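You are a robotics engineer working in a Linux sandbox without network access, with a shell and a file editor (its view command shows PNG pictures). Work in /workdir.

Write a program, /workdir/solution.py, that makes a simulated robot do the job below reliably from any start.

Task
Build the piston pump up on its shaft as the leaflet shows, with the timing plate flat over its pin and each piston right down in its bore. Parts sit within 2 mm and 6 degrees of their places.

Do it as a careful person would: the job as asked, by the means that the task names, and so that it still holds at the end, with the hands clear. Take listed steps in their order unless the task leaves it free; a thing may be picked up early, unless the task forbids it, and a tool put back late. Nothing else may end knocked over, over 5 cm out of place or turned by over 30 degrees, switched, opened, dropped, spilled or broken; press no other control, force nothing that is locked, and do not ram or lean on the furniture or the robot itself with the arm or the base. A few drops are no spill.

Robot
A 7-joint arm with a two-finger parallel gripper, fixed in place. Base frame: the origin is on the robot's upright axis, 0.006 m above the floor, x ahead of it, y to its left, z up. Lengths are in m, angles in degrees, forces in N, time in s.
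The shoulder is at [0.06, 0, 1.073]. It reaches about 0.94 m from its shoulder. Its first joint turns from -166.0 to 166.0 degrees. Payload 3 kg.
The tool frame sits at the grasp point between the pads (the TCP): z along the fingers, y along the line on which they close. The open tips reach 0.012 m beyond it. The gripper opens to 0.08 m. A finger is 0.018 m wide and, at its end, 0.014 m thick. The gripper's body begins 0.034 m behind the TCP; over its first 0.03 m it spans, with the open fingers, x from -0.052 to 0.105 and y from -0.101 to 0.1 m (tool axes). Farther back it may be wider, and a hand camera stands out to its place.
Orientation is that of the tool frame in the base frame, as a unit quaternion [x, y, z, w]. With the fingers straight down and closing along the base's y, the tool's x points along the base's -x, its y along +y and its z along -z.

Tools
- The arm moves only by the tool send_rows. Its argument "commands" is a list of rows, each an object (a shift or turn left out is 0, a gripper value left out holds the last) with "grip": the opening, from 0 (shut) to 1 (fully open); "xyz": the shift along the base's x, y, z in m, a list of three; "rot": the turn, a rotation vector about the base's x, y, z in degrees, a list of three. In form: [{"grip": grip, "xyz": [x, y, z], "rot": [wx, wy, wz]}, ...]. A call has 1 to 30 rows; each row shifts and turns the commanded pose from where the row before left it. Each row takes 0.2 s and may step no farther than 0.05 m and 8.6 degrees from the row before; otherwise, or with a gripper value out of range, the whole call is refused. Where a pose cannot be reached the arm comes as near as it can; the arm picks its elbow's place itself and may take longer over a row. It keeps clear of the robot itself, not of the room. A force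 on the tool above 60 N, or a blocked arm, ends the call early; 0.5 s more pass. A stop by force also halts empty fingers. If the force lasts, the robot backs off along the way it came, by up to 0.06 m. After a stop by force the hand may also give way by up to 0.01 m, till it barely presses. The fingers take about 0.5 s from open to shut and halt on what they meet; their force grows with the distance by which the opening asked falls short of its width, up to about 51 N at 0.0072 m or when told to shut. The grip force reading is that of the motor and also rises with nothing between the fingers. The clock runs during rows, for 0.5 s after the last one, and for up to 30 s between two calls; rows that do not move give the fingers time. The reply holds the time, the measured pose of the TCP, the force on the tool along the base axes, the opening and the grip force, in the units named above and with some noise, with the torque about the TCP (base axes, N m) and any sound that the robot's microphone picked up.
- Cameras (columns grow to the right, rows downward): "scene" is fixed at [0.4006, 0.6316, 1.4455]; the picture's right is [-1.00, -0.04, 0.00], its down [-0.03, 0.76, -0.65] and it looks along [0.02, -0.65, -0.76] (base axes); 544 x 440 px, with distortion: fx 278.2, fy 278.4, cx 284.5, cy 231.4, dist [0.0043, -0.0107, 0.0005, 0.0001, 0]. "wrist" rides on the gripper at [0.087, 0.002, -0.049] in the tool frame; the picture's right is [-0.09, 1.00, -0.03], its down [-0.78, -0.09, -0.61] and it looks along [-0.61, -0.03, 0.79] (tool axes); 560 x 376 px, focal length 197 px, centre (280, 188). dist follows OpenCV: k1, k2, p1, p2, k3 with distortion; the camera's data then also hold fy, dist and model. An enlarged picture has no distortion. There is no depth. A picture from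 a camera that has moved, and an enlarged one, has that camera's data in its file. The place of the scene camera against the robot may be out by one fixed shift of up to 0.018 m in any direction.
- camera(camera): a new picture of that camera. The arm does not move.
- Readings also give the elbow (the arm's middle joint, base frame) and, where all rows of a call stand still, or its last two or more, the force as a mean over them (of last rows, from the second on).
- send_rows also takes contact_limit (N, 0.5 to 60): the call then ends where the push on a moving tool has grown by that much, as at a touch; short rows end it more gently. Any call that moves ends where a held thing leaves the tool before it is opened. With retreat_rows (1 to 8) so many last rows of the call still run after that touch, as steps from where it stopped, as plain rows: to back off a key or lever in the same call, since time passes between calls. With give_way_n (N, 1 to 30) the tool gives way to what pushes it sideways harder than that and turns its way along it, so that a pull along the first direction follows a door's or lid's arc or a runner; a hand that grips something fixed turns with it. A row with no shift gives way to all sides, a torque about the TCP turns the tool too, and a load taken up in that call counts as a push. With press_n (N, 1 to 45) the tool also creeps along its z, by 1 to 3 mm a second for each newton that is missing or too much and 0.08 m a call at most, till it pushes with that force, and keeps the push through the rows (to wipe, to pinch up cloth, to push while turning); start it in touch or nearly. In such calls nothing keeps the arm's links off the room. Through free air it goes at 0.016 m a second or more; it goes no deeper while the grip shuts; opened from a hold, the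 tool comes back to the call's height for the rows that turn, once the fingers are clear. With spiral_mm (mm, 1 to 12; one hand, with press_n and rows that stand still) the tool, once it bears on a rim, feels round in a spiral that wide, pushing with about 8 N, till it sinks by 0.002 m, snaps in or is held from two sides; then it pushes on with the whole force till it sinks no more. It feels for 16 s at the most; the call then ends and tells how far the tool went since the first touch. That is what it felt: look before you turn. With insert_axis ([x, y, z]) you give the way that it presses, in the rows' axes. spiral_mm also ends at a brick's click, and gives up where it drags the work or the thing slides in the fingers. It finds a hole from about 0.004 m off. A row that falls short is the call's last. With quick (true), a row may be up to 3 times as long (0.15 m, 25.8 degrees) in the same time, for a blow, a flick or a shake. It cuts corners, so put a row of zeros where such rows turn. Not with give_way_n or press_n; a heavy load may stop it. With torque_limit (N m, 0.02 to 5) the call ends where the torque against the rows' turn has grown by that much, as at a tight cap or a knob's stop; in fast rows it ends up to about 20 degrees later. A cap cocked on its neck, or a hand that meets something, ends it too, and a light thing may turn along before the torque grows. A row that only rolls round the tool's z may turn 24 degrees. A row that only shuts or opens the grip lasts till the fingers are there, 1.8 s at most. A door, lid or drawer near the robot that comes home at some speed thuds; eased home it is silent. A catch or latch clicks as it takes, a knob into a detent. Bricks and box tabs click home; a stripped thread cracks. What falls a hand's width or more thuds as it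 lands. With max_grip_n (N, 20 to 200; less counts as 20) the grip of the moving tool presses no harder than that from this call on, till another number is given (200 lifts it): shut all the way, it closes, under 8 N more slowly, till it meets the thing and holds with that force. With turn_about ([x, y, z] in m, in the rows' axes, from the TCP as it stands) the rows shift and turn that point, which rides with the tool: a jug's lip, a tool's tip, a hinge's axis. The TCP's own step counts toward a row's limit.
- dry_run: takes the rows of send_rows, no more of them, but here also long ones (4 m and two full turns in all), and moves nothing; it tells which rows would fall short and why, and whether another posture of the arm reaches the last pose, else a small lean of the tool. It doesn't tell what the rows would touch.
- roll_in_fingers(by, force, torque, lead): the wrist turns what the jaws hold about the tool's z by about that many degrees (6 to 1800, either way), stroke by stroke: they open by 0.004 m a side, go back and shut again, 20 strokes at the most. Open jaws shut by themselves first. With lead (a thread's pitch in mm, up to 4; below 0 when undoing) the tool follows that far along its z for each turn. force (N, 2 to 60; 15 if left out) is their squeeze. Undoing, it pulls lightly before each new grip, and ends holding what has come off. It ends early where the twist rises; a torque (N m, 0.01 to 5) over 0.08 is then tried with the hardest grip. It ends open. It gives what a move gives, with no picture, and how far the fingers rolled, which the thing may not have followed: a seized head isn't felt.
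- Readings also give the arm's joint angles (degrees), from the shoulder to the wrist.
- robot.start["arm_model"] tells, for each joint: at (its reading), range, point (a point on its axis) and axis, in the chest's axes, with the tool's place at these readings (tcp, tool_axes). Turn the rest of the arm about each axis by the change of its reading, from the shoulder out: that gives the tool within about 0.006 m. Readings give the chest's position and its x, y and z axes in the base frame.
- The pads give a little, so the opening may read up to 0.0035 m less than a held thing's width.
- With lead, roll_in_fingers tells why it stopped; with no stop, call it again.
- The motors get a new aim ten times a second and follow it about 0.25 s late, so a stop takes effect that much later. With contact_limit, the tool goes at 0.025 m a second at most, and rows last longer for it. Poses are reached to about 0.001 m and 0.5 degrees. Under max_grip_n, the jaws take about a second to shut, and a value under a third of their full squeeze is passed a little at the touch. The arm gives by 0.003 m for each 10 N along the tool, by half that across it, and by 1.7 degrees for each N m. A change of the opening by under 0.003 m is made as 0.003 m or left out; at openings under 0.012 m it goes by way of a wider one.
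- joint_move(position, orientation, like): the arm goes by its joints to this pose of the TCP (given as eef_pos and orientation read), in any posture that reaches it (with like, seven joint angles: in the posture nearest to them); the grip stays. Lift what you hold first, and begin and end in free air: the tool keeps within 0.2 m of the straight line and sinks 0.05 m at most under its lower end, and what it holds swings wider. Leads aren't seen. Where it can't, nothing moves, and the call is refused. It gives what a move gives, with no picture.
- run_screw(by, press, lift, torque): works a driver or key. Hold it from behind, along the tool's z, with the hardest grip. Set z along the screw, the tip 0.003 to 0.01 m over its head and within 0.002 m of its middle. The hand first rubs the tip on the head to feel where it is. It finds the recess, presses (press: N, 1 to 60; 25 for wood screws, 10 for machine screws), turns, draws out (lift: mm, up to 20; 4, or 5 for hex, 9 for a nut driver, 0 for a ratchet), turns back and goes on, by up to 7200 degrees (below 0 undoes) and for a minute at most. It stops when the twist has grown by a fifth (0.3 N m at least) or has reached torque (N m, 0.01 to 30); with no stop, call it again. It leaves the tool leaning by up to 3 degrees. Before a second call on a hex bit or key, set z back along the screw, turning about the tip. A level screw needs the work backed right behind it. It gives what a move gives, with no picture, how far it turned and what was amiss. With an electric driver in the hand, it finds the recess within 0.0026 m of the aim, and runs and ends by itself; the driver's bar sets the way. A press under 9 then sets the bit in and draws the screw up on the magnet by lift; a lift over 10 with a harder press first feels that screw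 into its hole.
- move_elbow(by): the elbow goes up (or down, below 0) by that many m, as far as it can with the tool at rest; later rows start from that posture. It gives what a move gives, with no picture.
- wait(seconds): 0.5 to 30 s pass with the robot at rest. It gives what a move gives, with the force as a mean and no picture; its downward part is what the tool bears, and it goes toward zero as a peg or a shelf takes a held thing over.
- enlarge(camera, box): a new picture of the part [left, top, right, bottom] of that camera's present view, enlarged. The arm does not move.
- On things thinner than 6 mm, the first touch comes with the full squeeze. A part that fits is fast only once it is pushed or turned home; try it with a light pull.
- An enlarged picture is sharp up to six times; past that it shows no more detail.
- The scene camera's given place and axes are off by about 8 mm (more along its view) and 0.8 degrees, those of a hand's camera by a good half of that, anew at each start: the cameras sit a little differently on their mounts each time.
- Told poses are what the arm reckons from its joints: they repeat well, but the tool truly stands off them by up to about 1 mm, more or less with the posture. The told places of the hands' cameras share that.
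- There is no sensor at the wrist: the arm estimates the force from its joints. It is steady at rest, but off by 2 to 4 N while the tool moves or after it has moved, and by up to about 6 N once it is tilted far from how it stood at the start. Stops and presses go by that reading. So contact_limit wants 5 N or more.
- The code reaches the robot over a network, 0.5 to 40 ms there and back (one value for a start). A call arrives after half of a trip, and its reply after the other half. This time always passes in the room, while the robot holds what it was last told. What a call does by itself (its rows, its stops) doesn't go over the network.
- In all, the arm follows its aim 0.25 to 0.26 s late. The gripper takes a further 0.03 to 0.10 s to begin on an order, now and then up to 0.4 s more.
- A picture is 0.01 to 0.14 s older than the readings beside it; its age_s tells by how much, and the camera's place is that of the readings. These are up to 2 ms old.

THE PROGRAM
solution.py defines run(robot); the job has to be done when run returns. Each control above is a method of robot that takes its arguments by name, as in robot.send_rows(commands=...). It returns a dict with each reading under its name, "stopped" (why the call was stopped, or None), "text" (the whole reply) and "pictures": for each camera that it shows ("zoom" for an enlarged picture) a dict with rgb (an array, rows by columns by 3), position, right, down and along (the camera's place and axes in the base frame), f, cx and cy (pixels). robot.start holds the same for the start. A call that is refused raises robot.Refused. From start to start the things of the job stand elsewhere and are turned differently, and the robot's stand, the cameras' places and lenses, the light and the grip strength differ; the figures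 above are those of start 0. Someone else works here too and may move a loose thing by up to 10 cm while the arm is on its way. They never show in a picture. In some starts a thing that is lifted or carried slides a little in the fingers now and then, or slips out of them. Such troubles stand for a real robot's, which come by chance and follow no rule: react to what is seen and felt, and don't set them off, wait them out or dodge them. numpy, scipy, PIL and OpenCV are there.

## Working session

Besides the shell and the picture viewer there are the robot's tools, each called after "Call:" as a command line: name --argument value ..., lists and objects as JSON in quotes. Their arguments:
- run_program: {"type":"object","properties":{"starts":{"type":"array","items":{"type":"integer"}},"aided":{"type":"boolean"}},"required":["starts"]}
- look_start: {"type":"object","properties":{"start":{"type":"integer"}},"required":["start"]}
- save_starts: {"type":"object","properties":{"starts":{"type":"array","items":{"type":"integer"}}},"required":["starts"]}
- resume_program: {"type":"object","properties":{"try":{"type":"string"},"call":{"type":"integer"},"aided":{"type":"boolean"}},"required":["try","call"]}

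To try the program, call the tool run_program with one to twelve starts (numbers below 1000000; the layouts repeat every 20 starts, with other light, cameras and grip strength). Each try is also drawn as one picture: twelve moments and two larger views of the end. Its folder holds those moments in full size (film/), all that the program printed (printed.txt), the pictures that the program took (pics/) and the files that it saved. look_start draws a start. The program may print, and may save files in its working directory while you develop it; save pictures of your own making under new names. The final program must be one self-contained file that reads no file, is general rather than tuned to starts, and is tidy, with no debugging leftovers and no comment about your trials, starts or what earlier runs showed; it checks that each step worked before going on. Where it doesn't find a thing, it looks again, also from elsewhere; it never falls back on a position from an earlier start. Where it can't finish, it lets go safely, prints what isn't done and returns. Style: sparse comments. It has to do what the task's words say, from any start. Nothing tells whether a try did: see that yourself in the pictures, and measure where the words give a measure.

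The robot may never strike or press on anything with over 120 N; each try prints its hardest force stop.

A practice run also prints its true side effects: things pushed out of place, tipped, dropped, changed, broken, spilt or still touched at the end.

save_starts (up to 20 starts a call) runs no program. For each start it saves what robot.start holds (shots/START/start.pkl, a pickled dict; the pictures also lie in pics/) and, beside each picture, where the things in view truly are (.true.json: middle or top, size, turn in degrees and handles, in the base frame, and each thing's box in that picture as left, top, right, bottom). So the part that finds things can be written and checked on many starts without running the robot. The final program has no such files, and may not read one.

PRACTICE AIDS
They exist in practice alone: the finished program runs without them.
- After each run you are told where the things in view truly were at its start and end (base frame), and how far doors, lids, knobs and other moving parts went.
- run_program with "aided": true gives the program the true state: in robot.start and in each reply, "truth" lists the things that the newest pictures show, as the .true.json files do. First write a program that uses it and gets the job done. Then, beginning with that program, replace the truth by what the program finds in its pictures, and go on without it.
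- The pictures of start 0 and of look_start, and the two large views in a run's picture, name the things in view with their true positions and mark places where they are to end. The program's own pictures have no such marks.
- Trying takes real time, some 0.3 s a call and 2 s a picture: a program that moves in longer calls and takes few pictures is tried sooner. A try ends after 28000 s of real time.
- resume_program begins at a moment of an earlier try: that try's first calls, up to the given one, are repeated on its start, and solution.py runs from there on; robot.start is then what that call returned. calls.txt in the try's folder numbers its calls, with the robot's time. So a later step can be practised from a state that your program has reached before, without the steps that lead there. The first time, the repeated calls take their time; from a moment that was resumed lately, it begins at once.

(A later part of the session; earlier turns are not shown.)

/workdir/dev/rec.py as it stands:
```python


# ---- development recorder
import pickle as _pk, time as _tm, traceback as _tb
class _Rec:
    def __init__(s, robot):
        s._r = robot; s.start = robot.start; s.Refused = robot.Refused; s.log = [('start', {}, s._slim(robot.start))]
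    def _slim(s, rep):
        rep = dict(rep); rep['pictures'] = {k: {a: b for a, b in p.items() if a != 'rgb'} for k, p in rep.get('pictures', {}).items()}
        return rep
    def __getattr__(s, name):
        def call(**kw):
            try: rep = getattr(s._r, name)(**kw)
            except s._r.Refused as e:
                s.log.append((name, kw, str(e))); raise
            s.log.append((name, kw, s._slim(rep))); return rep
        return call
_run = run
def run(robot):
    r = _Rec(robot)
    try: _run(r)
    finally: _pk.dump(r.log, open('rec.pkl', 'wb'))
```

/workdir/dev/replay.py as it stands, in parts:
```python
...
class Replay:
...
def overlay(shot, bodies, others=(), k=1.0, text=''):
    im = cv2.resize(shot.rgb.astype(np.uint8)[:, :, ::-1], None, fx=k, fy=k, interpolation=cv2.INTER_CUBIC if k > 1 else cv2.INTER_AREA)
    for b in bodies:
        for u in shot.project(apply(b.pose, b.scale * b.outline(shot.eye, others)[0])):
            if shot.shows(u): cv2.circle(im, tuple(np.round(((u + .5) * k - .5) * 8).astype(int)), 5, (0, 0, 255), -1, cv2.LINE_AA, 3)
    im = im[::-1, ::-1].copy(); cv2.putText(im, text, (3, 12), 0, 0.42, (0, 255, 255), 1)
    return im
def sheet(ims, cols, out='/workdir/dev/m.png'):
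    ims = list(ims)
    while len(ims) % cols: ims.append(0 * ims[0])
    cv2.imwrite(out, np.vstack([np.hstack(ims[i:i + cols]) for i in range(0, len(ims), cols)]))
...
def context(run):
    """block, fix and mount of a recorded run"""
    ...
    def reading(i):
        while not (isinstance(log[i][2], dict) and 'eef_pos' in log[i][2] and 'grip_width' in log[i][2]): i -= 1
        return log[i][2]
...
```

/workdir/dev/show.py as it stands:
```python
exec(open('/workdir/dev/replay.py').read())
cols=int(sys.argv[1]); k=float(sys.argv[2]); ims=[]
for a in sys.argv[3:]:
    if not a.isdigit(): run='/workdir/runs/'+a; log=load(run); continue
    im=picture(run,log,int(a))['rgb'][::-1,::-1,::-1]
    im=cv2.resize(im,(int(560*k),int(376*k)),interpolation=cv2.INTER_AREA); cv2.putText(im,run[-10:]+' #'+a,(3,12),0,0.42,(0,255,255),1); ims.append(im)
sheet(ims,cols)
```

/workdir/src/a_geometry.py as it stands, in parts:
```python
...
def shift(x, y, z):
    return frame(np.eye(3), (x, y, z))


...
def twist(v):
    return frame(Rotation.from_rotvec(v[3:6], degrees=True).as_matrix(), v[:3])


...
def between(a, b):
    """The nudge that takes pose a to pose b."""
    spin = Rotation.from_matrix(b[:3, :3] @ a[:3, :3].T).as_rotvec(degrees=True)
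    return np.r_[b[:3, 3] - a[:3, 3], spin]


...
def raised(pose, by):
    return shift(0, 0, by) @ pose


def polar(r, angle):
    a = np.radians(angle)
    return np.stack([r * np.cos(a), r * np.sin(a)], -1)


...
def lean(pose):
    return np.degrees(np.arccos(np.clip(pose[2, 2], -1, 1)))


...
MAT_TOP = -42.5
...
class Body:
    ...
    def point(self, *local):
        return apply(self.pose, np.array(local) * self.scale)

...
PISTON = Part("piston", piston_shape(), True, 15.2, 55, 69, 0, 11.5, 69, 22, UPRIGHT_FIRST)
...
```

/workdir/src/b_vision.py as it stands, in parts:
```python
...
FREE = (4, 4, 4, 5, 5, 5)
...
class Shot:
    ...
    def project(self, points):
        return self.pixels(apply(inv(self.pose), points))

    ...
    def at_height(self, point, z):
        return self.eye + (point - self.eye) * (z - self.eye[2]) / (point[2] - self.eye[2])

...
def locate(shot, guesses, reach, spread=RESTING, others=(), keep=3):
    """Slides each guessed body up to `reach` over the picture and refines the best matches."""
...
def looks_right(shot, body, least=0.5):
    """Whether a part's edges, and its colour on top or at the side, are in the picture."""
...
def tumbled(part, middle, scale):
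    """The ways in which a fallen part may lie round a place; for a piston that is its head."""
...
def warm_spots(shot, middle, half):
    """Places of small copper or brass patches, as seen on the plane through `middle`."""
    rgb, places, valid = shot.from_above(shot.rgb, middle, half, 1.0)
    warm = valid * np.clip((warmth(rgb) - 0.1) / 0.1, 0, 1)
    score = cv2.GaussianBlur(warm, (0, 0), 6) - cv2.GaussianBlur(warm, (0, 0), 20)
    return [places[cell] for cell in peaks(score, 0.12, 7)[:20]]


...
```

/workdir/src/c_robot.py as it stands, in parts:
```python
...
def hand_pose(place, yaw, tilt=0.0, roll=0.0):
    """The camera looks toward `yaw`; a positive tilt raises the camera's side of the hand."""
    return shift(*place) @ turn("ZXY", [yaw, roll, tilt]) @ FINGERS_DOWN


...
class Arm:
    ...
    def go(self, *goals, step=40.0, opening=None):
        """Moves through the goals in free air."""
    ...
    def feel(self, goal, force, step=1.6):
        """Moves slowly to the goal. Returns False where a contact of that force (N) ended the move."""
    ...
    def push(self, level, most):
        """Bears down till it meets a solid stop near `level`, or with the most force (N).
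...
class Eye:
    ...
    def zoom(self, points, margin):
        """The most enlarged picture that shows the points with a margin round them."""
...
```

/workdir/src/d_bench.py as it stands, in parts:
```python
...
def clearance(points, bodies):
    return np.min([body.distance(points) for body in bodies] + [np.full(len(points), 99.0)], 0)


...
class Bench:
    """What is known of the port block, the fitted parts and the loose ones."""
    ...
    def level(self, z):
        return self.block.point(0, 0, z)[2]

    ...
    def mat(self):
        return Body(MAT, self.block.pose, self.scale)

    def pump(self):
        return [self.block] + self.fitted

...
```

```bash
cd /workdir && sed -n '/^#14[0-9] /,/^#26[0-9] /p' runs/016_start4/trace.txt | cut -c1-150; python3 dev/show.py 3 0.9 016_start4 $(grep "follow\|in hand" runs/016_start4/trace.txt | awk '{n=substr($1,2)+0; if(n>182 && n<190) print n}')
```

```text
#143   feel6 TOUCH [-0.05  0.4  28.9 ] [-1.2, 0.0, 0.5]
#171   push 0.5 [-6.1, -4.6, 48.4]
#173   inspect pist [ 0.77  0.    0.2  -0.27  0.29  0.39] sup 0.73
#173 FITTED 5
#178 APPROACH pist(594,262,808 l0 0.70) [594. 263. 809.  71.  -0.   0.] True
#180   feel6 ok [ 0.13  0.31 -0.11] [0.1, -0.3, 1.5]
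#183   feel22 ok [ 0.73 -0.39 -0.4 ] [-0.5, -0.5, -1.4]
#186   follow [0.16 0.11 0.07] sup 0.74 [0.3  0.44] 0.4 sup 0.58
#187   in hand pist [-0.33 -0.07  0.28 -0.17  0.13 -0.1 ] sup 0.72 w 13.3
#189   feel13 TOUCH [ 0.64  0.24 37.25] [-0.4, 1.0, 0.5]
#190   in hand pist [-0.19  0.03  0.11  0.03 -0.23 -0.  ] sup 0.70 w 13.3
#192   follow [-0.07 -0.01 -0.02] sup 0.74 [0.03 0.54] 0.4 sup 0.56
#193   in hand pist [ 0.21  0.01 -0.12  0.06  0.23  0.21] sup 0.71 w 13.3
#195   feel13 TOUCH [-0.03 -0.07 37.25] [-1.9, -0.8, 2.1]
#196   in hand pist [-0.17  0.01  0.1  -0.06 -0.14  0.07] sup 0.72 w 13.3
#198   follow [-0.02  0.24 -0.01] sup 0.74 [0.03 0.85] 0.6 sup 0.57
#199   in hand pist [ 0.14 -0.02 -0.09  0.03  0.18 -1.3 ] sup 0.72 w 13.3
#201   feel13 TOUCH [ 0.34  0.42 37.26] [-2.3, -1.5, 0.5]
#202   in hand pist [-0.14  0.02  0.09 -0.02 -0.12  0.09] sup 0.71 w 13.3
#204   follow [0.02 0.02 0.02] sup 0.74 [-0.16  0.64] 1.0 sup 0.55
#205   in hand pist [ 0.19 -0.01 -0.11 -0.01  0.19  0.01] sup 0.70 w 13.3
#207   feel13 TOUCH [ 0.65  0.09 37.45] [-0.9, -0.4, 1.8]
#208   in hand pist [-0.25  0.02  0.16  0.02 -0.23 -0.04] sup 0.71 w 13.3
#210   follow [ 0.    0.1  -0.02] sup 0.73 [-0.11  0.84] 0.6 sup 0.57
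#211   in hand pist [ 0.19 -0.01 -0.14  0.01  0.23  0.01] sup 0.71 w 13.3
#213   feel13 TOUCH [ 0.54  0.33 37.25] [-0.4, -0.7, 3.0]
#214   in hand pist [-0.11  0.01  0.08 -0.02 -0.16  0.09] sup 0.72 w 13.3
#216   follow [ 0.03 -0.06  0.01] sup 0.72 [-0.17  0.91] 0.9 sup 0.56
#217   in hand pist [ 0.11 -0.02 -0.05  0.02  0.21 -0.07] sup 0.72 w 13.3
#219   feel13 TOUCH [ 0.07  0.44 37.25] [-0.6, 0.2, 0.5]
#220   in hand pist [-0.22  0.02  0.13 -0.02 -0.16  0.07] sup 0.73 w 13.3
#221 TROUBLE the piston would not go in [502. 523. 927. 106.   0.   0.]
#223 PUT DOWN
#224 TROUBLE stopped in row 9: the held thing left the tool; the commanded pose is now the measured one [396. 357. 964.  48.  10.   0.]
#231 scan pist(649,198,806 l0 0.64) pist(739,351,806 l0 0.56) pist(598,415,806 l0 0.53) pist(634,389,806 l0 0.52) pist(672,364,804 l0 0.51)
#233 scan pist(597,414,808 l0 0.52) pist(649,198,806 l0 0.64) pist(739,351,806 l0 0.56) pist(634,389,806 l0 0.52) pist(672,364,804 l0 0.51)
#238 APPROACH pist(648,197,808 l0 0.71) [648. 198. 809.  64.   0.  -0.] True
#240   feel6 ok [-0.13  0.16  0.16] [-0.3, -0.7, 0.4]
#243   feel22 ok [-0.23  0.16  0.16] [-1.3, -1.4, 0.1]
#246   follow [ 0.15 -0.2   0.01] sup 0.74 [-0.2   0.87] 0.9 sup 0.58
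#247   in hand pist [-0.19  0.21  0.2   0.45  0.05 -0.11] sup 0.67 w 13.5
#249   feel13 TOUCH [-0.02  0.17 26.21] [-0.9, -1.5, 1.1]
#250   in hand pist [-0.22  0.02  0.13 -0.03 -0.31  0.12] sup 0.65 w 13.5
#255   feel6 TOUCH [ 0.65 -0.02 29.2 ] [-0.6, -0.9, -0.3]
#284   push 0.5 [-4.6, -3.8, 48.8]
#286   inspect pist [ 0.69 -0.44  0.16 -0.12  0.01  0.02] sup 0.81
#286 FITTED 6
#291 APPROACH pist(597,414,808 l0 0.66) [598. 414. 809. 103.  -0.   0.] True
#293   feel6 ok [ 0.42  0.34 -0.14] [-0.7, -0.8, -0.6]
#296   feel22 ok [-0.08  0.04  0.06] [0.0, -1.1, -0.5]
#299   follow [-0.22  0.32 -0.35] sup 0.75 [-0.09  0.55] 0.6 sup 0.56
#300   in hand pist [-0.49 -0.55  0.77 -0.69  0.47 -0.12] sup 0.71 w 13.3
#302   feel13 TOUCH [ 0.73  0.58 37.2 ] [-1.2, -0.4, 0.4]
#303   in hand pist [-0.13  0.01  0.07  0.13 -0.19  0.02] sup 0.66 w 13.3
#305   follow [ 0.03 -0.22  0.3 ] sup 0.70 [0.14 0.2 ] 0.9 sup 0.57
#306   in hand pist [ 0.14 -0.   -0.07  0.04  0.22 -1.68] sup 0.70 w 13.3
#308   feel13 TOUCH [ 0.27  0.66 37.47] [-0.8, -0.5, 0.9]
#309   in hand pist [-0.25  0.02  0.15  0.15 -0.26 -0.01] sup 0.64 w 13.3
#311   follow [0.36 0.29 0.  ] sup 0.70 [0.24 0.02] 0.7 sup 0.56
#312   in hand pist [ 0.19 -0.01 -0.13  0.04  0.27 -1.95] sup 0.70 w 13.3
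#314   feel13 TOUCH [ 0.57 -0.13 37.04] [0.3, -0.6, 1.5]
#315   in hand pist [-0.15  0.01  0.1   0.12 -0.11 -0.07] sup 0.65 w 13.3
#317   follow [-0.03 -0.05  0.04] sup 0.72 [ 0.55 -0.14] 0.4 sup 0.56
#318   in hand pist [ 0.08  0.01 -0.05  0.08  0.18 -1.07] sup 0.71 w 13.3
#320   feel13 TOUCH [ 0.55  0.18 37.31] [-1.2, -0.6, 0.3]
#321   in hand pist [-0.14  0.02  0.07  0.14 -0.15 -0.46] sup 0.66 w 13.3
#323   follow [-0.17  0.04 -0.05] sup 0.72 [ 0.55 -0.18] 0.5 sup 0.58
#324   in hand pist [ 0.24 -0.01 -0.14  0.02  0.17 -2.39] sup 0.68 w 13.3
#326   feel13 TOUCH [ 0.83 -0.22 37.77] [-0.1, 0.1, 0.1]
#327   in hand pist [-0.27  0.04  0.15  0.13 -0.07 -0.22] sup 0.64 w 13.3
#329   follow [-0.05 -0.14  0.04] sup 0.73 [ 0.28 -0.4 ] -1.3 sup 0.58
#330   in hand pist [ 0.29 -0.04 -0.17 -0.02  0.16 -0.52] sup 0.69 w 13.3
#332   feel13 TOUCH [ 0.18  0.38 37.5 ] [0.3, -0.8, 2.4]
#333   in hand pist [-0.18  0.01  0.11  0.01 -0.1   0.05] sup 0.66 w 13.3
#334 TROUBLE the piston would not go in [525. 504. 928.   7.  -0.  -0.]
#336 PUT DOWN
#339   in hand pist [ 0.47 -0.04 -0.31 -0.02 -0.   -0.85] sup 0.62 w 13.3
#342   feel6 ok [0.43 0.   0.22] [-0.9, -1.2, 2.3]
#346 scan pist(323,465,805 l0 0.69) pist(739,350,806 l0 0.64) pist(670,364,806 l0 0.56) pist(634,389,806 l0 0.52)
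#348   follow [ 0.01 -0.08 -0.02] sup 0.82 [ 0.38 -0.5 ] -2.1 sup 0.60
#349   inspect pist [  1.25 -14.46 -13.98  -0.19   4.59   2.99] sup 0.37
#353 scan pist(323,465,805 l0 0.69) pist(739,350,806 l0 0.64) pist(670,364,806 l0 0.56)
#355 scan pist(633,389,808 l0 0.61) pist(323,465,805 l0 0.69) pist(739,350,806 l0 0.64) pist(670,364,806 l0 0.56)
#360 APPROACH pist(323,464,808 l0 0.76) [323. 464. 809. 103.  -0.   0.] True
#362   feel6 ok [ 0.09  0.05 -0.25] [-0.4, -0.3, 0.4]
#365   feel22 ok [ 0.29 -0.65 -1.  ] [-0.2, -0.7, -1.2]
#368   follow [-0.    0.17 -0.03] sup 0.89 [ 0.28 -0.48] -1.9 sup 0.54
#369   in hand pist [-0.38 -0.23  0.13 -0.16  0.32  0.62] sup 0.57 w 13.3
#371   feel13 TOUCH [ 0.74  0.2  36.81] [-0.5, -0.6, 1.5]
#372   in hand pist [-0.01 -0.02 -0.    0.11 -0.08  0.56] sup 0.59 w 13.3
#374   follow [-0.13  0.22  0.01] sup 0.89 [ 0.27 -0.57] -1.8 sup 0.50
#375   in hand pist [ 0.06  0.01 -0.03  0.03  0.28 -0.17] sup 0.56 w 13.3
#377   feel13 TOUCH [-0.17  0.25 25.42] [-0.8, 0.6, 0.8]
#378   in hand pist [-0.04  0.    0.03 -0.02 -0.22 -0.65] sup 0.58 w 13.3
#383   feel6 TOUCH [-0.14  0.01 28.2 ] [-1.2, -1.2, -0.9]
#412   push 0.3 [-2.4, -1.7, 48.7]
#414   inspect pist [ 0.47  0.77  0.65 -0.12 -0.39 -0.91] sup 0.67
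#414 FITTED 7
#419 APPROACH pist(633,388,808 l0 0.68) [634. 389. 809. 106.  -0.   0.] True
#421   feel6 ok [-0.04 -0.08 -0.17] [0.1, -0.3, 1.2]
#424   feel22 ok [-0.14 -0.48 -0.39] [0.2, -1.0, 0.3]
#427   follow [ 0.31 -0.28  0.01] sup 0.82 [ 0.16 -0.03] -0.6 sup 0.54
#428   in hand pist [-0.7   0.17  0.39  0.08  0.05 -0.01] sup 0.62 w 13.5
#430   feel13 TOUCH [-0.11  0.03 15.77] [-0.8, 0.9, 2.0]
#431   in hand pist [-0.01 -0.03  0.01 -0.07 -0.39  0.93] sup 0.55 w 13.5
#436   feel6 TOUCH [ 0.28  0.07 29.1 ] [-0.9, -0.2, 2.0]
#464   push 0.9 [-3.1, -1.9, 48.8]
#466   inspect pist [ 1.23  0.11  0.71 -0.15  0.42  4.98] sup 0.80
#466 FITTED 8
#471 APPROACH pist(670,364,807 l1 0.63) [670. 364. 808.  77.  -0.   0.] True
#473   feel6 ok [ 0.12 -0.43 -0.09] [-0.3, 0.4, 1.5]
#476   feel22 ok [-0.28 -0.33  0.34] [-0.6, 0.6, 0.3]
#479   follow [ 0.39 -0.54 -0.27] sup 0.86 [0.45 0.  ] -0.4 sup 0.56
#480   in hand pist [ 0.5  -0.26 -0.64 -0.02  1.27  0.45] sup 0.57 w 13.5
#482   feel13 TOUCH [ 0.06  0.3  26.07] [-0.7, -0.7, 2.1]
#483   in hand pist [-0.5   0.02  0.31 -0.02 -0.34  0.05] sup 0.56 w 13.5
#485   follow [-0.58  0.64  0.26] sup 0.83 [0.36 0.  ] -0.1 sup 0.56
#486   in hand pist [ 0.47 -0.02 -0.29  0.05  0.32  0.19] sup 0.58 w 13.5
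#488   feel13 TOUCH [-0.34  0.54 26.26] [-0.8, 0.0, 1.6]
#489   in hand pist [-0.36  0.01  0.22  0.09 -0.21  0.07] sup 0.51 w 13.5
#491   follow [ 0.5   0.21 -0.02] sup 0.85 [0.39 0.08] 0.1 sup 0.53
#492   in hand pist [ 0.26 -0.   -0.14 -0.1   0.22 -0.06] sup 0.60 w 13.5
#494   feel13 TOUCH [-0.43  0.27 26.27] [-0.3, -0.1, 2.0]
#495   in hand pist [-0.06 -0.02  0.04 -0.1   0.01  0.12] sup 0.53 w 13.5
#497   follow [-0.46 -0.19  0.  ] sup 0.80 [0.54 0.07] -0.0 sup 0.54
#498   in hand pist [ 0.03  0.01 -0.02  0.13  0.18 -0.16] sup 0.62 w 13.5
#500   feel13 TOUCH [ 0.05  0.52 25.88] [-0.7, 1.5, 1.7]
#501   in hand pist [-0.53  0.01  0.34 -0.23 -0.59 -3.67] sup 0.54 w 13.5
#503   follow [0.09 0.1  0.04] sup 0.80 [0.42 0.31] -0.2 sup 0.52
#504   in hand pist [ 0.55 -0.02 -0.34  0.24  0.58  0.55] sup 0.57 w 13.5
#506   feel13 TOUCH [ 0.07 -0.35 25.88] [-0.9, -0.9, 1.0]
#507   in hand pist [-0.28  0.03  0.17  0.01 -0.43  0.03] sup 0.55 w 13.5
#509   follow [ 0.24 -0.02 -0.02] sup 0.83 [0.44 0.35] -0.0 sup 0.54
#510   in hand pist [ 0.34 -0.01 -0.22 -0.01  0.34 -0.  ] sup 0.60 w 13.5
#512   feel13 TOUCH [ 0.63  0.95 24.57] [-0.9, -0.8, 2.2]
#513   in hand pist [-0.18 -0.02  0.14 -0.15 -0.1  -0.44] sup 0.55 w 13.5
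#514 TROUBLE the piston would not go in [492. 496. 927.  29.   0.  -0.]
#516 PUT DOWN
#519   in hand pist [ 0.1   0.   -0.05  0.09  0.15 -0.48] sup 0.56 w 13.5
#522   feel6 ok [-0.28  0.22  0.5 ] [-1.4, -1.2, -0.8]
#526 scan pist(322,465,806 l0 0.67) pist(738,350,807 l0 0.65)
#528   follow [-0.39  0.09  0.02] sup 0.82 [ 0.41 -0.05] 0.0 sup 0.55
#529   inspect pist [ 28.22   9.01 -11.14  -7.95   7.5    0.16] sup 0.47
#533 scan pist(321,464,806 l0 0.65) pist(738,350,807 l0 0.65)
#535 scan pist(321,464,806 l0 0.65) pist(738,350,807 l0 0.65)
#540 APPROACH pist(322,465,807 l0 0.76) [322. 465. 809. 106.  -0.   0.] True
#542   feel6 ok [0.46 0.06 0.04] [-0.1, 0.2, 1.3]
#545   feel22 ok [ 0.26 -0.34 -0.45] [0.9, -0.5, -1.4]
#548   follow [ 0.28 -0.32  0.01] sup 0.84 [ 0.43 -0.05] -0.0 sup 0.58
#549   in hand pist [-0.22 -0.58  0.16 -0.73  0.28  0.42] sup 0.66 w 13.3
#551   feel13 TOUCH [ 0.02  0.4  15.39] [-0.9, 0.1, 1.8]
#552   in hand pist [-0.41  0.04  0.26  0.1  -0.34  0.04] sup 0.65 w 13.3
#557   feel6 TOUCH [ 0.32  0.1  28.9 ] [0.3, 0.7, 2.3]
#585   push 0.9 [-1.4, -2.7, 44.2]
#587   inspect pist [ 0.01  0.43 -0.17  0.21  0.08  0.08] sup 0.73
#587 FITTED 9
#592 APPROACH pist(738,350,807 l0 0.76) [738. 350. 808.  77.   0.   0.] True
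#594   feel6 ok [-0.25  0.13 -0.07] [-0.7, -0.2, 1.1]
#597   feel22 ok [-0.15  0.13 -0.  ] [-1.0, -0.9, -0.7]
#600   follow [0.02 0.67 0.33] sup 0.78 [0.11 0.07] -0.2 sup 0.44
#601   in hand pist [-0.03  0.43 -0.39  0.61 -0.02  0.79] sup 0.65 w 13.7
#603   feel13 TOUCH [-0.    0.11 14.62] [0.0, -0.2, 1.4]
#604   in hand pist [-0.38  0.03  0.22  0.05 -0.38  0.13] sup 0.58 w 13.7
#609   feel6 TOUCH [ 0.1   0.58 28.9 ] [-1.5, 0.3, 2.1]
#637   push 0.9 [-4.8, -3.4, 48.6]
#639   inspect pist [ 0.5   0.51 -0.16 -0.31  0.8  -0.23] sup 0.73
#639 FITTED 10
#651 survey thru 0.71
#653 scan 
#654 scan 
#656 scan 
#657 scan 
#659 scan 
#660 scan 
#662 scan 
#663 scan 
#663 survey thru 0.80
#665 scan 
#666 scan 
#667 scan 
#669 scan 
#670 scan 
#671 scan 
#673 scan 
#674 scan 
#675 scan 
#677 scan 
#678 scan 
#679 scan 
#681 scan pist(833,21,751 l86 0.51)
#682 scan 
#683 scan 
#683 survey thru 0.81
#683 TROUBLE the piston was not found [705. 221. 963.  30.  10.  -0.]
#689 scan pist(832,21,752 l90 0.52)
#691 TROUBLE the piston is no longer where it was [799.  -8. 964.  42.  10.   0.]
#697 scan pist(923,-51,754 l105 0.58)
#699 TROUBLE the piston is no longer where it was [797. -70. 963.  37.  10.   0.]
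#705 scan pist(866,-17,755 l115 0.58) pist(949,-71,751 l114 0.52) pist(898,-39,756 l120 0.52) pist(1010,-110,746 l111 0.51)
#710 TROUBLE the piston is no longer where it was [829.  -3. 813. 160.  20.   0.]
#717 TROUBLE the piston is no longer where it was [862. -28. 816. 163.  20.   0.]
#721 TROUBLE there is no way to take the piston [795. -84. 963.  35.  10.  -0.]
#725 TROUBLE the piston is no longer where it was [ 792. -108.  964.   33.   10.    0.]
#731 scan pist(1033,-127,758 l119 0.76)
#733 TROUBLE the piston is no longer where it was [ 791. -118.  963.   32.   10.   -0.]
#739 scan pist(1030,-123,754 l123 0.79) pist(1006,-121,760 l109 0.53) pist(961,-74,754 l52 0.50)
```

View /workdir/dev/m.png

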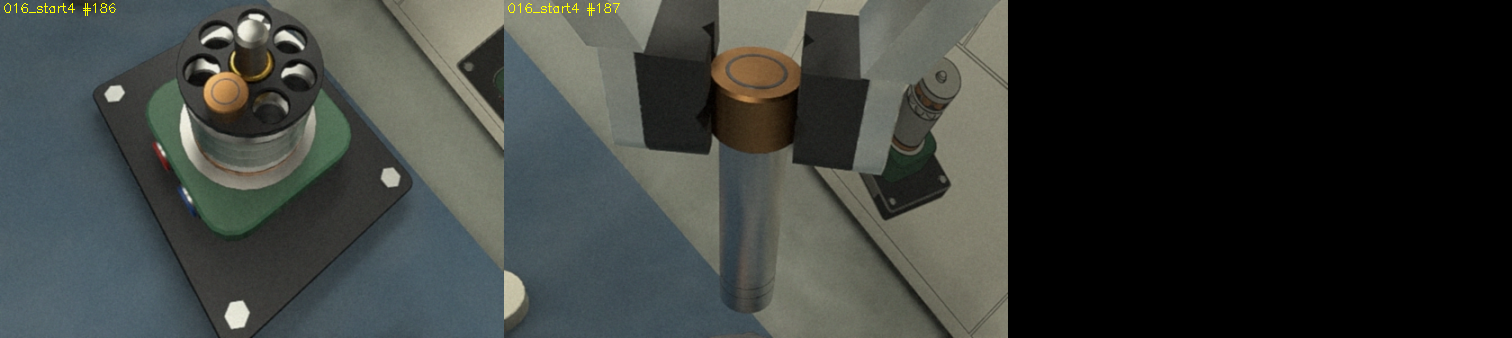

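```bash
cd /workdir && cat > dev/push_test.py <<'E'

def run(robot):
    np.set_printoptions(precision=1, suppress=True, linewidth=200)
    arm = Arm(robot)
    start = arm.aim
    robot.enlarge(camera="wrist", box=[220, 100, 340, 181])
    for xy in ((0, 0), (-1.5, 0), (0, -1.5), (1.5, 0), (0, 1.5), (-3, 0), (0, -3), (3, 0), (0, 3), (0, 0)):
        arm.feel(raised(arm.aim, start[2, 3] + 6 - arm.aim[2, 3]), 40)
        arm.feel(shift(*xy, 6) @ start, 40)
        ok = arm.feel(shift(*xy, -7) @ start, 6)
        print(xy, ok, between(start, arm.pose)[:3], arm.reading["wrist_force"])
        robot.enlarge(camera="wrist", box=[220, 100, 340, 181])
E
cat src/a_geometry.py src/b_vision.py src/c_robot.py dev/push_test.py > solution.py; python3 dev/show.py 3 0.9 016_start4 190 372 378 483 231 233
```

```text
(no output)
```

Call:
resume_program --try "016_start4" --call 189 --aided true

```text
start 4: the program ran to its end; ended at 299 s after 41 calls; force stops 0; side effects: pp piston5 is still touched; picture: runs/017_start4/film.png
truly, at the start (base frame, m): timing plate middle [0.365, 0.57, 0.766], turned 5.0 degrees; piston barrel middle [0.308, 0.385, 0.775], turned 62.0 degrees; retainer guide middle [0.241, 0.595, 0.762], turned 56.0 degrees; retainer plate middle [0.286, 0.625, 0.765], turned -24.0 degrees; thrust plate middle [0.742, 0.249, 0.767], turned -86.0 degrees; slipper piston middle [0.597, 0.415, 0.782], turned -35.0 degrees; slipper piston middle [0.633, 0.389, 0.782], turned -35.0 degrees; slipper piston middle [0.669, 0.364, 0.782], turned -35.0 degrees; slipper piston middle [0.737, 0.35, 0.782], turned 42.0 degrees; slipper piston middle [0.52, 0.265, 0.782], turned 1.0 degrees; slipper piston middle [0.593, 0.263, 0.782],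 turned -152.0 degrees; slipper piston middle [0.648, 0.198, 0.782], turned 71.0 degrees; piston pump board middle [0.458, 0.435, 0.761], turned -35.0 degrees; port block middle [0.506, 0.505, 0.815], turned -35.0 degrees
truly, at the end (base frame, m): timing plate middle [0.507, 0.505, 0.799], turned -35.0 degrees; piston barrel middle [0.507, 0.505, 0.821], turned 69.0 degrees; retainer guide middle [0.507, 0.505, 0.847], turned 105.0 degrees; retainer plate middle [0.507, 0.505, 0.85], turned -37.0 degrees; thrust plate middle [0.742, 0.249, 0.767], turned -86.0 degrees; slipper piston middle [0.597, 0.415, 0.782], turned -35.0 degrees; slipper piston middle [0.633, 0.389, 0.782], turned -35.0 degrees; slipper piston middle [0.669, 0.364, 0.782], turned -35.0 degrees; slipper piston middle [0.737, 0.35, 0.782], turned 42.0 degrees; slipper piston middle [0.504, 0.487, 0.836], turned 4.0 degrees; slipper piston middle [0.502, 0.522, 0.875], turned -117.0 degrees; slipper piston middle [0.648, 0.198, 0.782], turned 71.0 degrees; port block middle [0.507, 0.505, 0.815], turned -35.0 degrees; piston pump board middle [0.458, 0.435, 0.761], turned -35.0 degrees; leaflet middle [0.635, 0.702, 0.881], turned -43.0 degrees
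(0, 0) False [ 0.1 -0.2  0.1] [-1.7, -0.9, 0.9]
(-1.5, 0) False [-1.8  0.1  0.2] [-1.1, 1.8, 0.6]
(0, -1.5) False [ 0.  -1.2 -0.3] [-1.1, -2.2, -0.3]
(1.5, 0) False [1.2 0.3 0. ] [-0.6, -1.2, 1.1]
(0, 1.5) False [0.2 1.2 0.2] [-0.4, 0.5, -0.1]
(-3, 0) False [-3.3 -0.2  2.5] [-1.1, -1.8, 0.7]
(0, -3) False [-0.2 -2.6  2.8] [-0.9, -2.1, -0.2]
(3, 0) False [ 2.1  0.1 -0.3] [-1.1, -1.0, -2.3]
(0, 3) False [-0.3  3.1  2.3] [0.1, -1.4, 0.0]
(0, 0) False [0.  0.2 0. ] [-0.2, -1.1, 0.8]
```

View /workdir/dev/m.png

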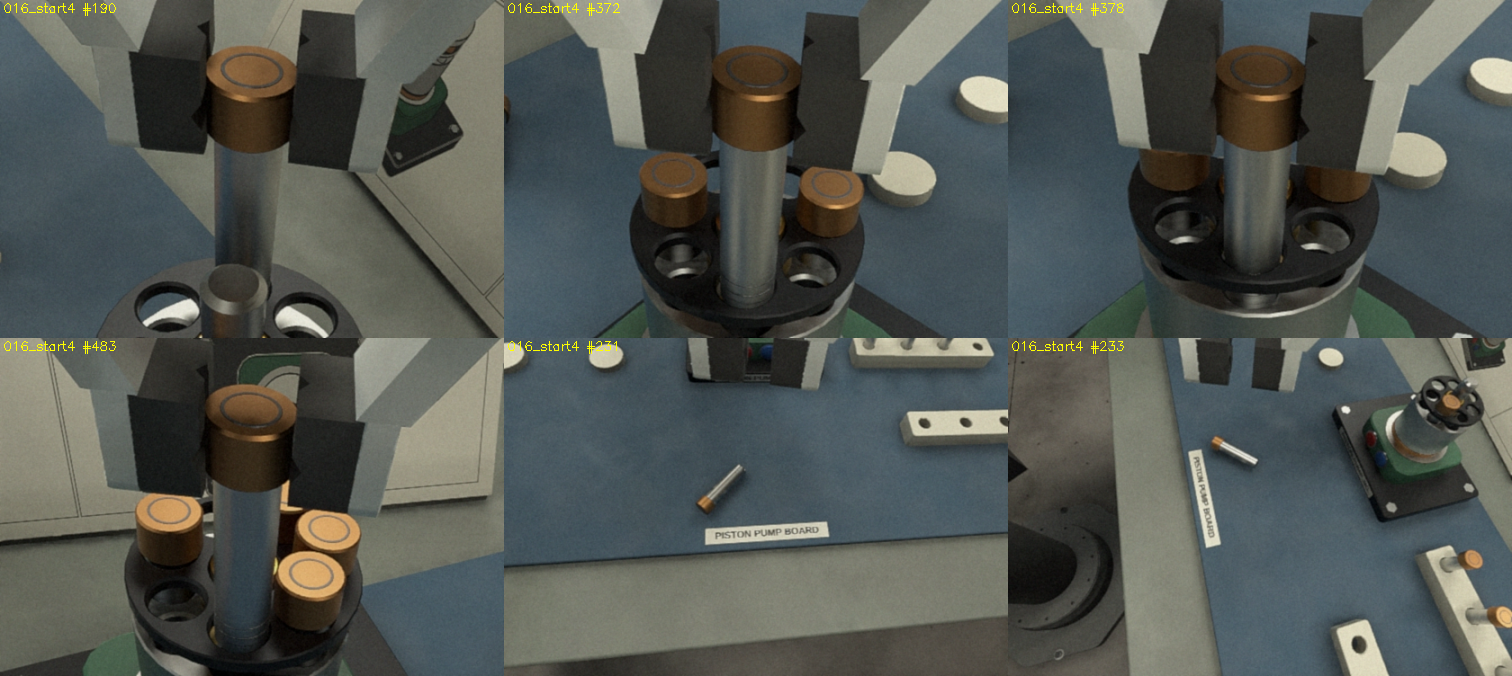

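```bash
cd /workdir && cat > dev/push_test.py <<'E'

def run(robot):
    np.set_printoptions(precision=1, suppress=True, linewidth=200)
    arm = Arm(robot)
    start = arm.aim
    step = arm.step
    def show(goal):
        step(goal); print('%.1f@%.0f' % (between(start, arm.pose)[2], arm.reading["wrist_force"][2]), end=' ')
    arm.step = show
    robot.enlarge(camera="wrist", box=[200, 110, 360, 218])
    arm.go(arm.push(start[2, 3] - 22, 52))
    print(arm.opening)
    robot.enlarge(camera="wrist", box=[200, 110, 360, 218])
E
cat src/a_geometry.py src/b_vision.py src/c_robot.py dev/push_test.py > solution.py
```

```text
(no output)
```

Call:
resume_program --try "016_start4" --call 189 --aided true

```text
start 4: the program ran to its end; ended at 275 s after 26 calls; force stops 0; side effects: pp piston5 is still touched; picture: runs/018_start4/film.png
truly, at the start (base frame, m): timing plate middle [0.365, 0.57, 0.766], turned 5.0 degrees; piston barrel middle [0.308, 0.385, 0.775], turned 62.0 degrees; retainer guide middle [0.241, 0.595, 0.762], turned 56.0 degrees; retainer plate middle [0.286, 0.625, 0.765], turned -24.0 degrees; thrust plate middle [0.742, 0.249, 0.767], turned -86.0 degrees; slipper piston middle [0.597, 0.415, 0.782], turned -35.0 degrees; slipper piston middle [0.633, 0.389, 0.782], turned -35.0 degrees; slipper piston middle [0.669, 0.364, 0.782], turned -35.0 degrees; slipper piston middle [0.737, 0.35, 0.782], turned 42.0 degrees; slipper piston middle [0.52, 0.265, 0.782], turned 1.0 degrees; slipper piston middle [0.593, 0.263, 0.782], turned -152.0 degrees; slipper piston middle [0.648, 0.198, 0.782], turned 71.0 degrees; piston pump board middle [0.458, 0.435, 0.761], turned -35.0 degrees; port block middle [0.506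, 0.505, 0.815], turned -35.0 degrees
truly, at the end (base frame, m): timing plate middle [0.506, 0.505, 0.799], turned -34.0 degrees; piston barrel middle [0.506, 0.504, 0.821], turned 69.0 degrees; retainer guide middle [0.506, 0.504, 0.847], turned 105.0 degrees; retainer plate middle [0.507, 0.505, 0.85], turned -35.0 degrees; thrust plate middle [0.742, 0.249, 0.767], turned -86.0 degrees; slipper piston middle [0.597, 0.415, 0.782], turned -35.0 degrees; slipper piston middle [0.633, 0.389, 0.782], turned -35.0 degrees; slipper piston middle [0.669, 0.364, 0.782], turned -35.0 degrees; slipper piston middle [0.737, 0.35, 0.782], turned 42.0 degrees; slipper piston middle [0.504, 0.487, 0.836], turned 4.0 degrees; slipper piston middle [0.501, 0.522, 0.849], turned -117.0 degrees; slipper piston middle [0.648, 0.198, 0.782], turned 71.0 degrees; port block middle [0.507, 0.505, 0.815], turned -35.0 degrees; piston pump board middle [0.458, 0.435, 0.761], turned -35.0 degrees; leaflet middle [0.635, 0.702, 0.881], turned -43.0 degrees
0.0@3 -0.3@8 -0.3@12 -0.4@14 -1.8@14 -6.5@9 -6.5@13 -11.9@8 -11.9@12 -12.3@14 -13.2@16 -14.8@17 -14.9@19 -14.9@22 -14.9@26 -15.0@28 -15.0@31 -17.6@32 -18.9@32 -20.6@35 -22.6@33 -25.1@34 -26.1@32 13.299999999999999
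```

```bash
cd /workdir && grep -B2 -A1 "feel13" runs/016_start11/trace.txt | grep -v "^--" | sed -n '5,16p;41,56p' | cut -c1-130; cat > dev/t6.py <<'E'
exec(open('/workdir/dev/replay.py').read())
log,block,shot,hand=context('016_start4')
bench=Bench(None,None); bench.block=block
ims=[]
for i in (231,233):
    s=shot(i); middle=np.r_[396,357,bench.level(MAT_TOP)]; part=PISTON
    spots=warm_spots(s,middle+[0,0,15],220); print(np.round(spots)[:,:2].tolist(), s.f/norm(s.eye-middle))
    for spot in spots:
        if norm(spot[:2]-[371,376])>50: continue
        ray = np.linspace(s.eye, s.at_height(spot, middle[2]), 200)
        room = clearance(ray, bench.pump() + [bench.mat()]) - min(part.width, part.height + 12) / 2
        place = ray[np.argmax(room < 0) or -1]
        body = locate(s, tumbled(part, place, bench.scale), 4 + part.width / 4, FREE, keep=5)
        print(place, body.place, body.point(0,0,-27.5), lean(body.pose), body.support, looks_right(s,body,0))
        c=s.project(body.point(0,0,-27)).astype(int); im=overlay(s,[body],k=4)[::-1,::-1]
        ims.append(im[4*c[1]-200:4*c[1]+200,4*c[0]-200:4*c[0]+200])
sheet(ims,2)
E
python3 dev/t6.py
```

```text
#91   follow [-0.08 -0.02  0.05] sup 0.82
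#92   in hand barr [ 0.06 -0.07  0.09  0.05  0.11  0.02] sup 0.70 w 54.0
#95   feel13 ok [ 0.5  -0.1   0.11] [-1.7, -0.2, -3.1]
#96   in hand barr [-0.04  0.01 -0.01 -0.    0.06  0.18] sup 0.71 w 54.0
#112   follow [0.26 0.08 0.02] sup 0.81 [ 0.42 -0.07] -0.2 sup 0.75
#113   in hand guid [-0.06 -0.17  0.    0.13  0.02  4.9 ] sup 0.74 w 20.1
#115   feel13 TOUCH [ 0.51  0.17 31.41] [-2.1, -1.5, 0.5]
#116   in hand guid [ 0.07 -0.01 -0.03  0.07  0.15  6.35] sup 0.74 w 20.1
#118   follow [ 0.02 -0.01  0.02] sup 0.79 [ 0.45 -0.07] -0.2 sup 0.75
#119   in hand guid [-0.05 -0.    0.01 -0.05 -0.12  6.62] sup 0.77 w 20.1
#121   feel13 ok [-0.01 -0.24  0.14] [-2.1, -0.6, 1.2]
#122   in hand guid [ 0.28 -0.02 -0.17 -0.   -0.08  7.71] sup 0.62 w 20.1
#395   follow [0.02 0.12 0.03] sup 0.79 [0.44 0.67] 1.4 sup 0.61
#396   in hand pist [-0.2   0.08  0.18 -0.15  0.49 -0.13] sup 0.74 w 13.3
#398   feel13 TOUCH [ 0.6   0.13 17.15] [-1.8, -0.3, 2.6]
#399   in hand pist [-0.17  0.02  0.1   0.03 -0.27 -0.09] sup 0.66 w 13.3
#401   follow [ 0.01 -0.12  0.01] sup 0.79 [0.04 0.34] 0.2 sup 0.61
#402   in hand pist [ 0.18 -0.03 -0.11 -0.04  0.23  0.05] sup 0.72 w 13.3
#404   feel13 TOUCH [ 0.57  0.1  17.16] [-2.7, 0.0, 2.5]
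#405   in hand pist [-0.31  0.04  0.16  0.07 -0.31  0.28] sup 0.63 w 13.7
#407   follow [ 0.23 -0.04 -0.01] sup 0.81 [-0.04  0.32] 0.6 sup 0.64
#408   in hand pist [ 0.31 -0.05 -0.14 -0.06  0.3   0.63] sup 0.69 w 13.7
#410   feel13 TOUCH [ 0.5   0.24 25.76] [-2.5, -0.9, 1.9]
#411   in hand pist [-0.26  0.05  0.14  0.01 -0.3   0.  ] sup 0.63 w 13.7
#413   follow [-0.04 -0.03  0.01] sup 0.81 [0.17 0.33] 0.6 sup 0.62
#414   in hand pist [ 0.27 -0.05 -0.13 -0.01  0.29  0.88] sup 0.69 w 13.7
#416   feel13 TOUCH [ 0.74  0.26 17.46] [-2.6, 0.6, 3.0]
#417   in hand pist [-0.32  0.06  0.17  0.08 -0.26 -0.01] sup 0.62 w 13.7
[[350.0, 370.0], [486.0, 485.0]] 1.21327263452462
[351.09 373.3  761.82] [346.   371.84 759.66] [372.1  375.74 758.38] 87.22653487765055 0.4125391382854541 True
[[615.0, 436.0], [507.0, 504.0], [473.0, 489.0], [352.0, 369.0]] 1.0537417054113491
[348.22 372.33 761.83] [348.21 362.5  761.14] [373.41 370.09 758.81] 84.93046249599293 0.45537076387109 False
```

View /workdir/dev/m.png

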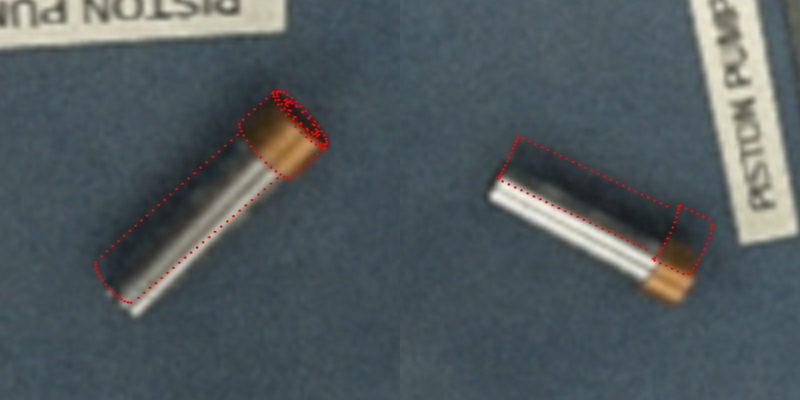

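```bash
cd /workdir && sed -n '/^#416 /,/^#46[0-9] /p' runs/016_start11/trace.txt | cut -c1-110 | head -12; cat > dev/push_test.py <<'E'

def run(robot):
    arm = Arm(robot)
    lens = robot.camera(camera="wrist")
    class R:
        start = lens; camera = robot.camera; enlarge = robot.enlarge
    eye = Eye(R, arm); eye.fix = twist(np.array([-0.99, 3.76, -6.35, 0.03, 0.26, -0.15]))
    head, mid = np.array([349, 373, 762.]), np.array([371, 376, 762.])
    for yaw in (130, 50, 0):
        arm.go(hand_pose([*(mid[:2] - polar(45, yaw)), 964], yaw, 10), opening=40)
        eye.zoom(head, 60); eye.zoom(mid, 36)
    for yaw in (50, 100, 188):
        arm.go(hand_pose([*(mid[:2] + polar(10, yaw)), 860], yaw, 0))
        eye.zoom(mid, 36)
    arm.go(hand_pose(head + [0, 0, 40], 188, 20)); eye.zoom(mid, 36)
    arm.go(hand_pose(head + [0, 0, 60], 188, 45)); eye.zoom(mid, 36)
E
cat src/a_geometry.py src/b_vision.py src/c_robot.py dev/push_test.py dev/rec.py > solution.py; python3 dev/show.py 3 0.8 016_start4 681 705 731
```

```text
#416   feel13 TOUCH [ 0.74  0.26 17.46] [-2.6, 0.6, 3.0]
#417   in hand pist [-0.32  0.06  0.17  0.08 -0.26 -0.01] sup 0.62 w 13.7
#419   follow [-0.13  0.19 -0.  ] sup 0.81 [0.11 0.44] 0.1 sup 0.61
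#420   in hand pist [ 0.29 -0.05 -0.16 -0.09  0.26  0.74] sup 0.69 w 13.7
#422   feel13 TOUCH [-0.2  -0.34 15.86] [-1.0, 0.5, -1.0]
#423   in hand pist [-0.35  0.03  0.19  0.02 -0.32 -0.02] sup 0.63 w 13.7
#428   feel6 TOUCH [ 0.57 -0.07 26.61] [-1.3, -0.6, 2.3]
#450   push -0.09 [-3.4, -1.3, 32.8]
#452   inspect pist [-0.29 -0.28 -0.31 -0.28 -0.02 -0.  ] sup 0.82
#452 FITTED 10
#457 APPROACH pist(759,59,801 l0 0.76) [759.  60. 802.  52.   0.  -0.] True
#459   feel6 ok [ 0.36 -0.08  0.38] [-1.8, 1.3, 2.2]
```

Call:
resume_program --try "016_start4" --call 232 --aided true

```text
start 4: the program ran to its end; ended at 333 s after 20 calls; force stops 0; side effects: pp piston5 was dropped, not set down; picture: runs/019_start4/film.png
truly, at the start (base frame, m): timing plate middle [0.365, 0.57, 0.766], turned 5.0 degrees; piston barrel middle [0.308, 0.385, 0.775], turned 62.0 degrees; retainer guide middle [0.241, 0.595, 0.762], turned 56.0 degrees; retainer plate middle [0.286, 0.625, 0.765], turned -24.0 degrees; thrust plate middle [0.742, 0.249, 0.767], turned -86.0 degrees; slipper piston middle [0.597, 0.415, 0.782], turned -35.0 degrees; slipper piston middle [0.633, 0.389, 0.782], turned -35.0 degrees; slipper piston middle [0.669, 0.364, 0.782], turned -35.0 degrees; slipper piston middle [0.737, 0.35, 0.782], turned 42.0 degrees; slipper piston middle [0.52, 0.265, 0.782], turned 1.0 degrees; slipper piston middle [0.593, 0.263, 0.782], turned -152.0 degrees; slipper piston middle [0.648, 0.198, 0.782], turned 71.0 degrees; piston pump board middle [0.458, 0.435, 0.761], turned -35.0 degrees; port block middle [0.506, 0.505, 0.815], turned -35.0 degrees
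truly, at the end (base frame, m): timing plate middle [0.507, 0.505, 0.799], turned -34.0 degrees; piston barrel middle [0.507, 0.505, 0.821], turned 69.0 degrees; retainer plate middle [0.506, 0.506, 0.85], turned -34.0 degrees; thrust plate middle [0.742, 0.249, 0.767], turned -86.0 degrees; slipper piston middle [0.597, 0.415, 0.782], turned -35.0 degrees; slipper piston middle [0.633, 0.389, 0.782], turned -35.0 degrees; slipper piston middle [0.669, 0.364, 0.782], turned -35.0 degrees; slipper piston middle [0.737, 0.35, 0.782], turned 42.0 degrees; slipper piston middle [0.393, 0.351, 0.762], turned -138.0 degrees; slipper piston middle [0.648, 0.198, 0.782], turned 71.0 degrees; piston pump board middle [0.458, 0.435, 0.761], turned -35.0 degrees; port block middle [0.507, 0.505, 0.815], turned -35.0 degrees; leaflet middle [0.635, 0.702, 0.881], turned -43.0 degrees
```

View /workdir/dev/m.png

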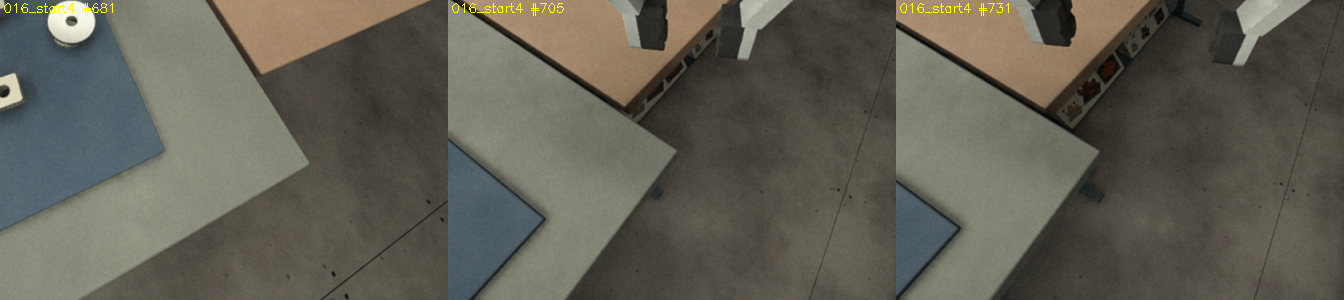

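```bash
cd /workdir && cp runs/016_start4/trace.txt runs/019_start4/ && ls runs/019_start4/pics | grep png | tr '\n' ' '; cat > dev/t6.py <<'E'
exec(open('/workdir/dev/replay.py').read())
log,block,shot,hand=context('019_start4')
bench=Bench(None,None); bench.block=block
ims=[]
for i in [i for i,l in enumerate(log) if l[0]=='enlarge']:
    s=shot(i); middle=np.r_[396,357,bench.level(MAT_TOP)]; part=PISTON
    bodies=[]
    for spot in warm_spots(s,middle+[0,0,15],220):
        if norm(spot[:2]-[393,351])>50: continue
        ray = np.linspace(s.eye, s.at_height(spot, middle[2]), 200)
        room = clearance(ray, bench.pump() + [bench.mat()]) - min(part.width, part.height + 12) / 2
        place = ray[np.argmax(room < 0) or -1]
        body = locate(s, tumbled(part, place, bench.scale), 4 + part.width / 4, FREE, keep=5)
        print(i,place, body.point(0,0,-27.5), round(lean(body.pose)), round(body.support,2), looks_right(s,body,0)); bodies.append(body)
    ims.append(overlay(s,bodies,k=0.7,text=str(i)))
sheet(ims,4)
E
python3 dev/t6.py
```

```text
270_wrist.png 272_zoom.png 273_zoom.png 275_zoom.png 276_zoom.png 278_zoom.png 279_zoom.png 281_zoom.png 283_zoom.png 285_zoom.png 287_zoom.png 290_zoom.png 3 [378.74 369.54 761.83] [393.52 351.14 761.4 ] 87 0.57 True
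4 [378.74 369.54 761.83] [391.45 351.7  758.18] 104 0.62 True
6 [380.55 367.71 761.82] [392.22 349.53 763.64] 87 0.5 True
7 [380.55 367.71 761.82] [391.96 349.25 764.31] 86 0.52 True
9 [382.04 366.87 761.83] [398.86 354.46 771.88] 109 0.32 True
10 [382.04 366.87 761.83] [391.25 349.72 763.37] 89 0.35 True
12 [381.03 367.98 762.02] [394.46 351.4  759.39] 88 0.68 True
14 [379.44 369.73 762.02] [391.41 357.32 746.84] 75 0.44 True
16 [379.3  367.7  762.01] [394.64 352.4  758.05] 85 0.47 True
18 [379.69 366.63 761.91] [394.22 350.35 762.98] 92 0.68 True
20 [381.35 367.27 761.65] [392.18 352.5  754.72] 72 0.32 True
```

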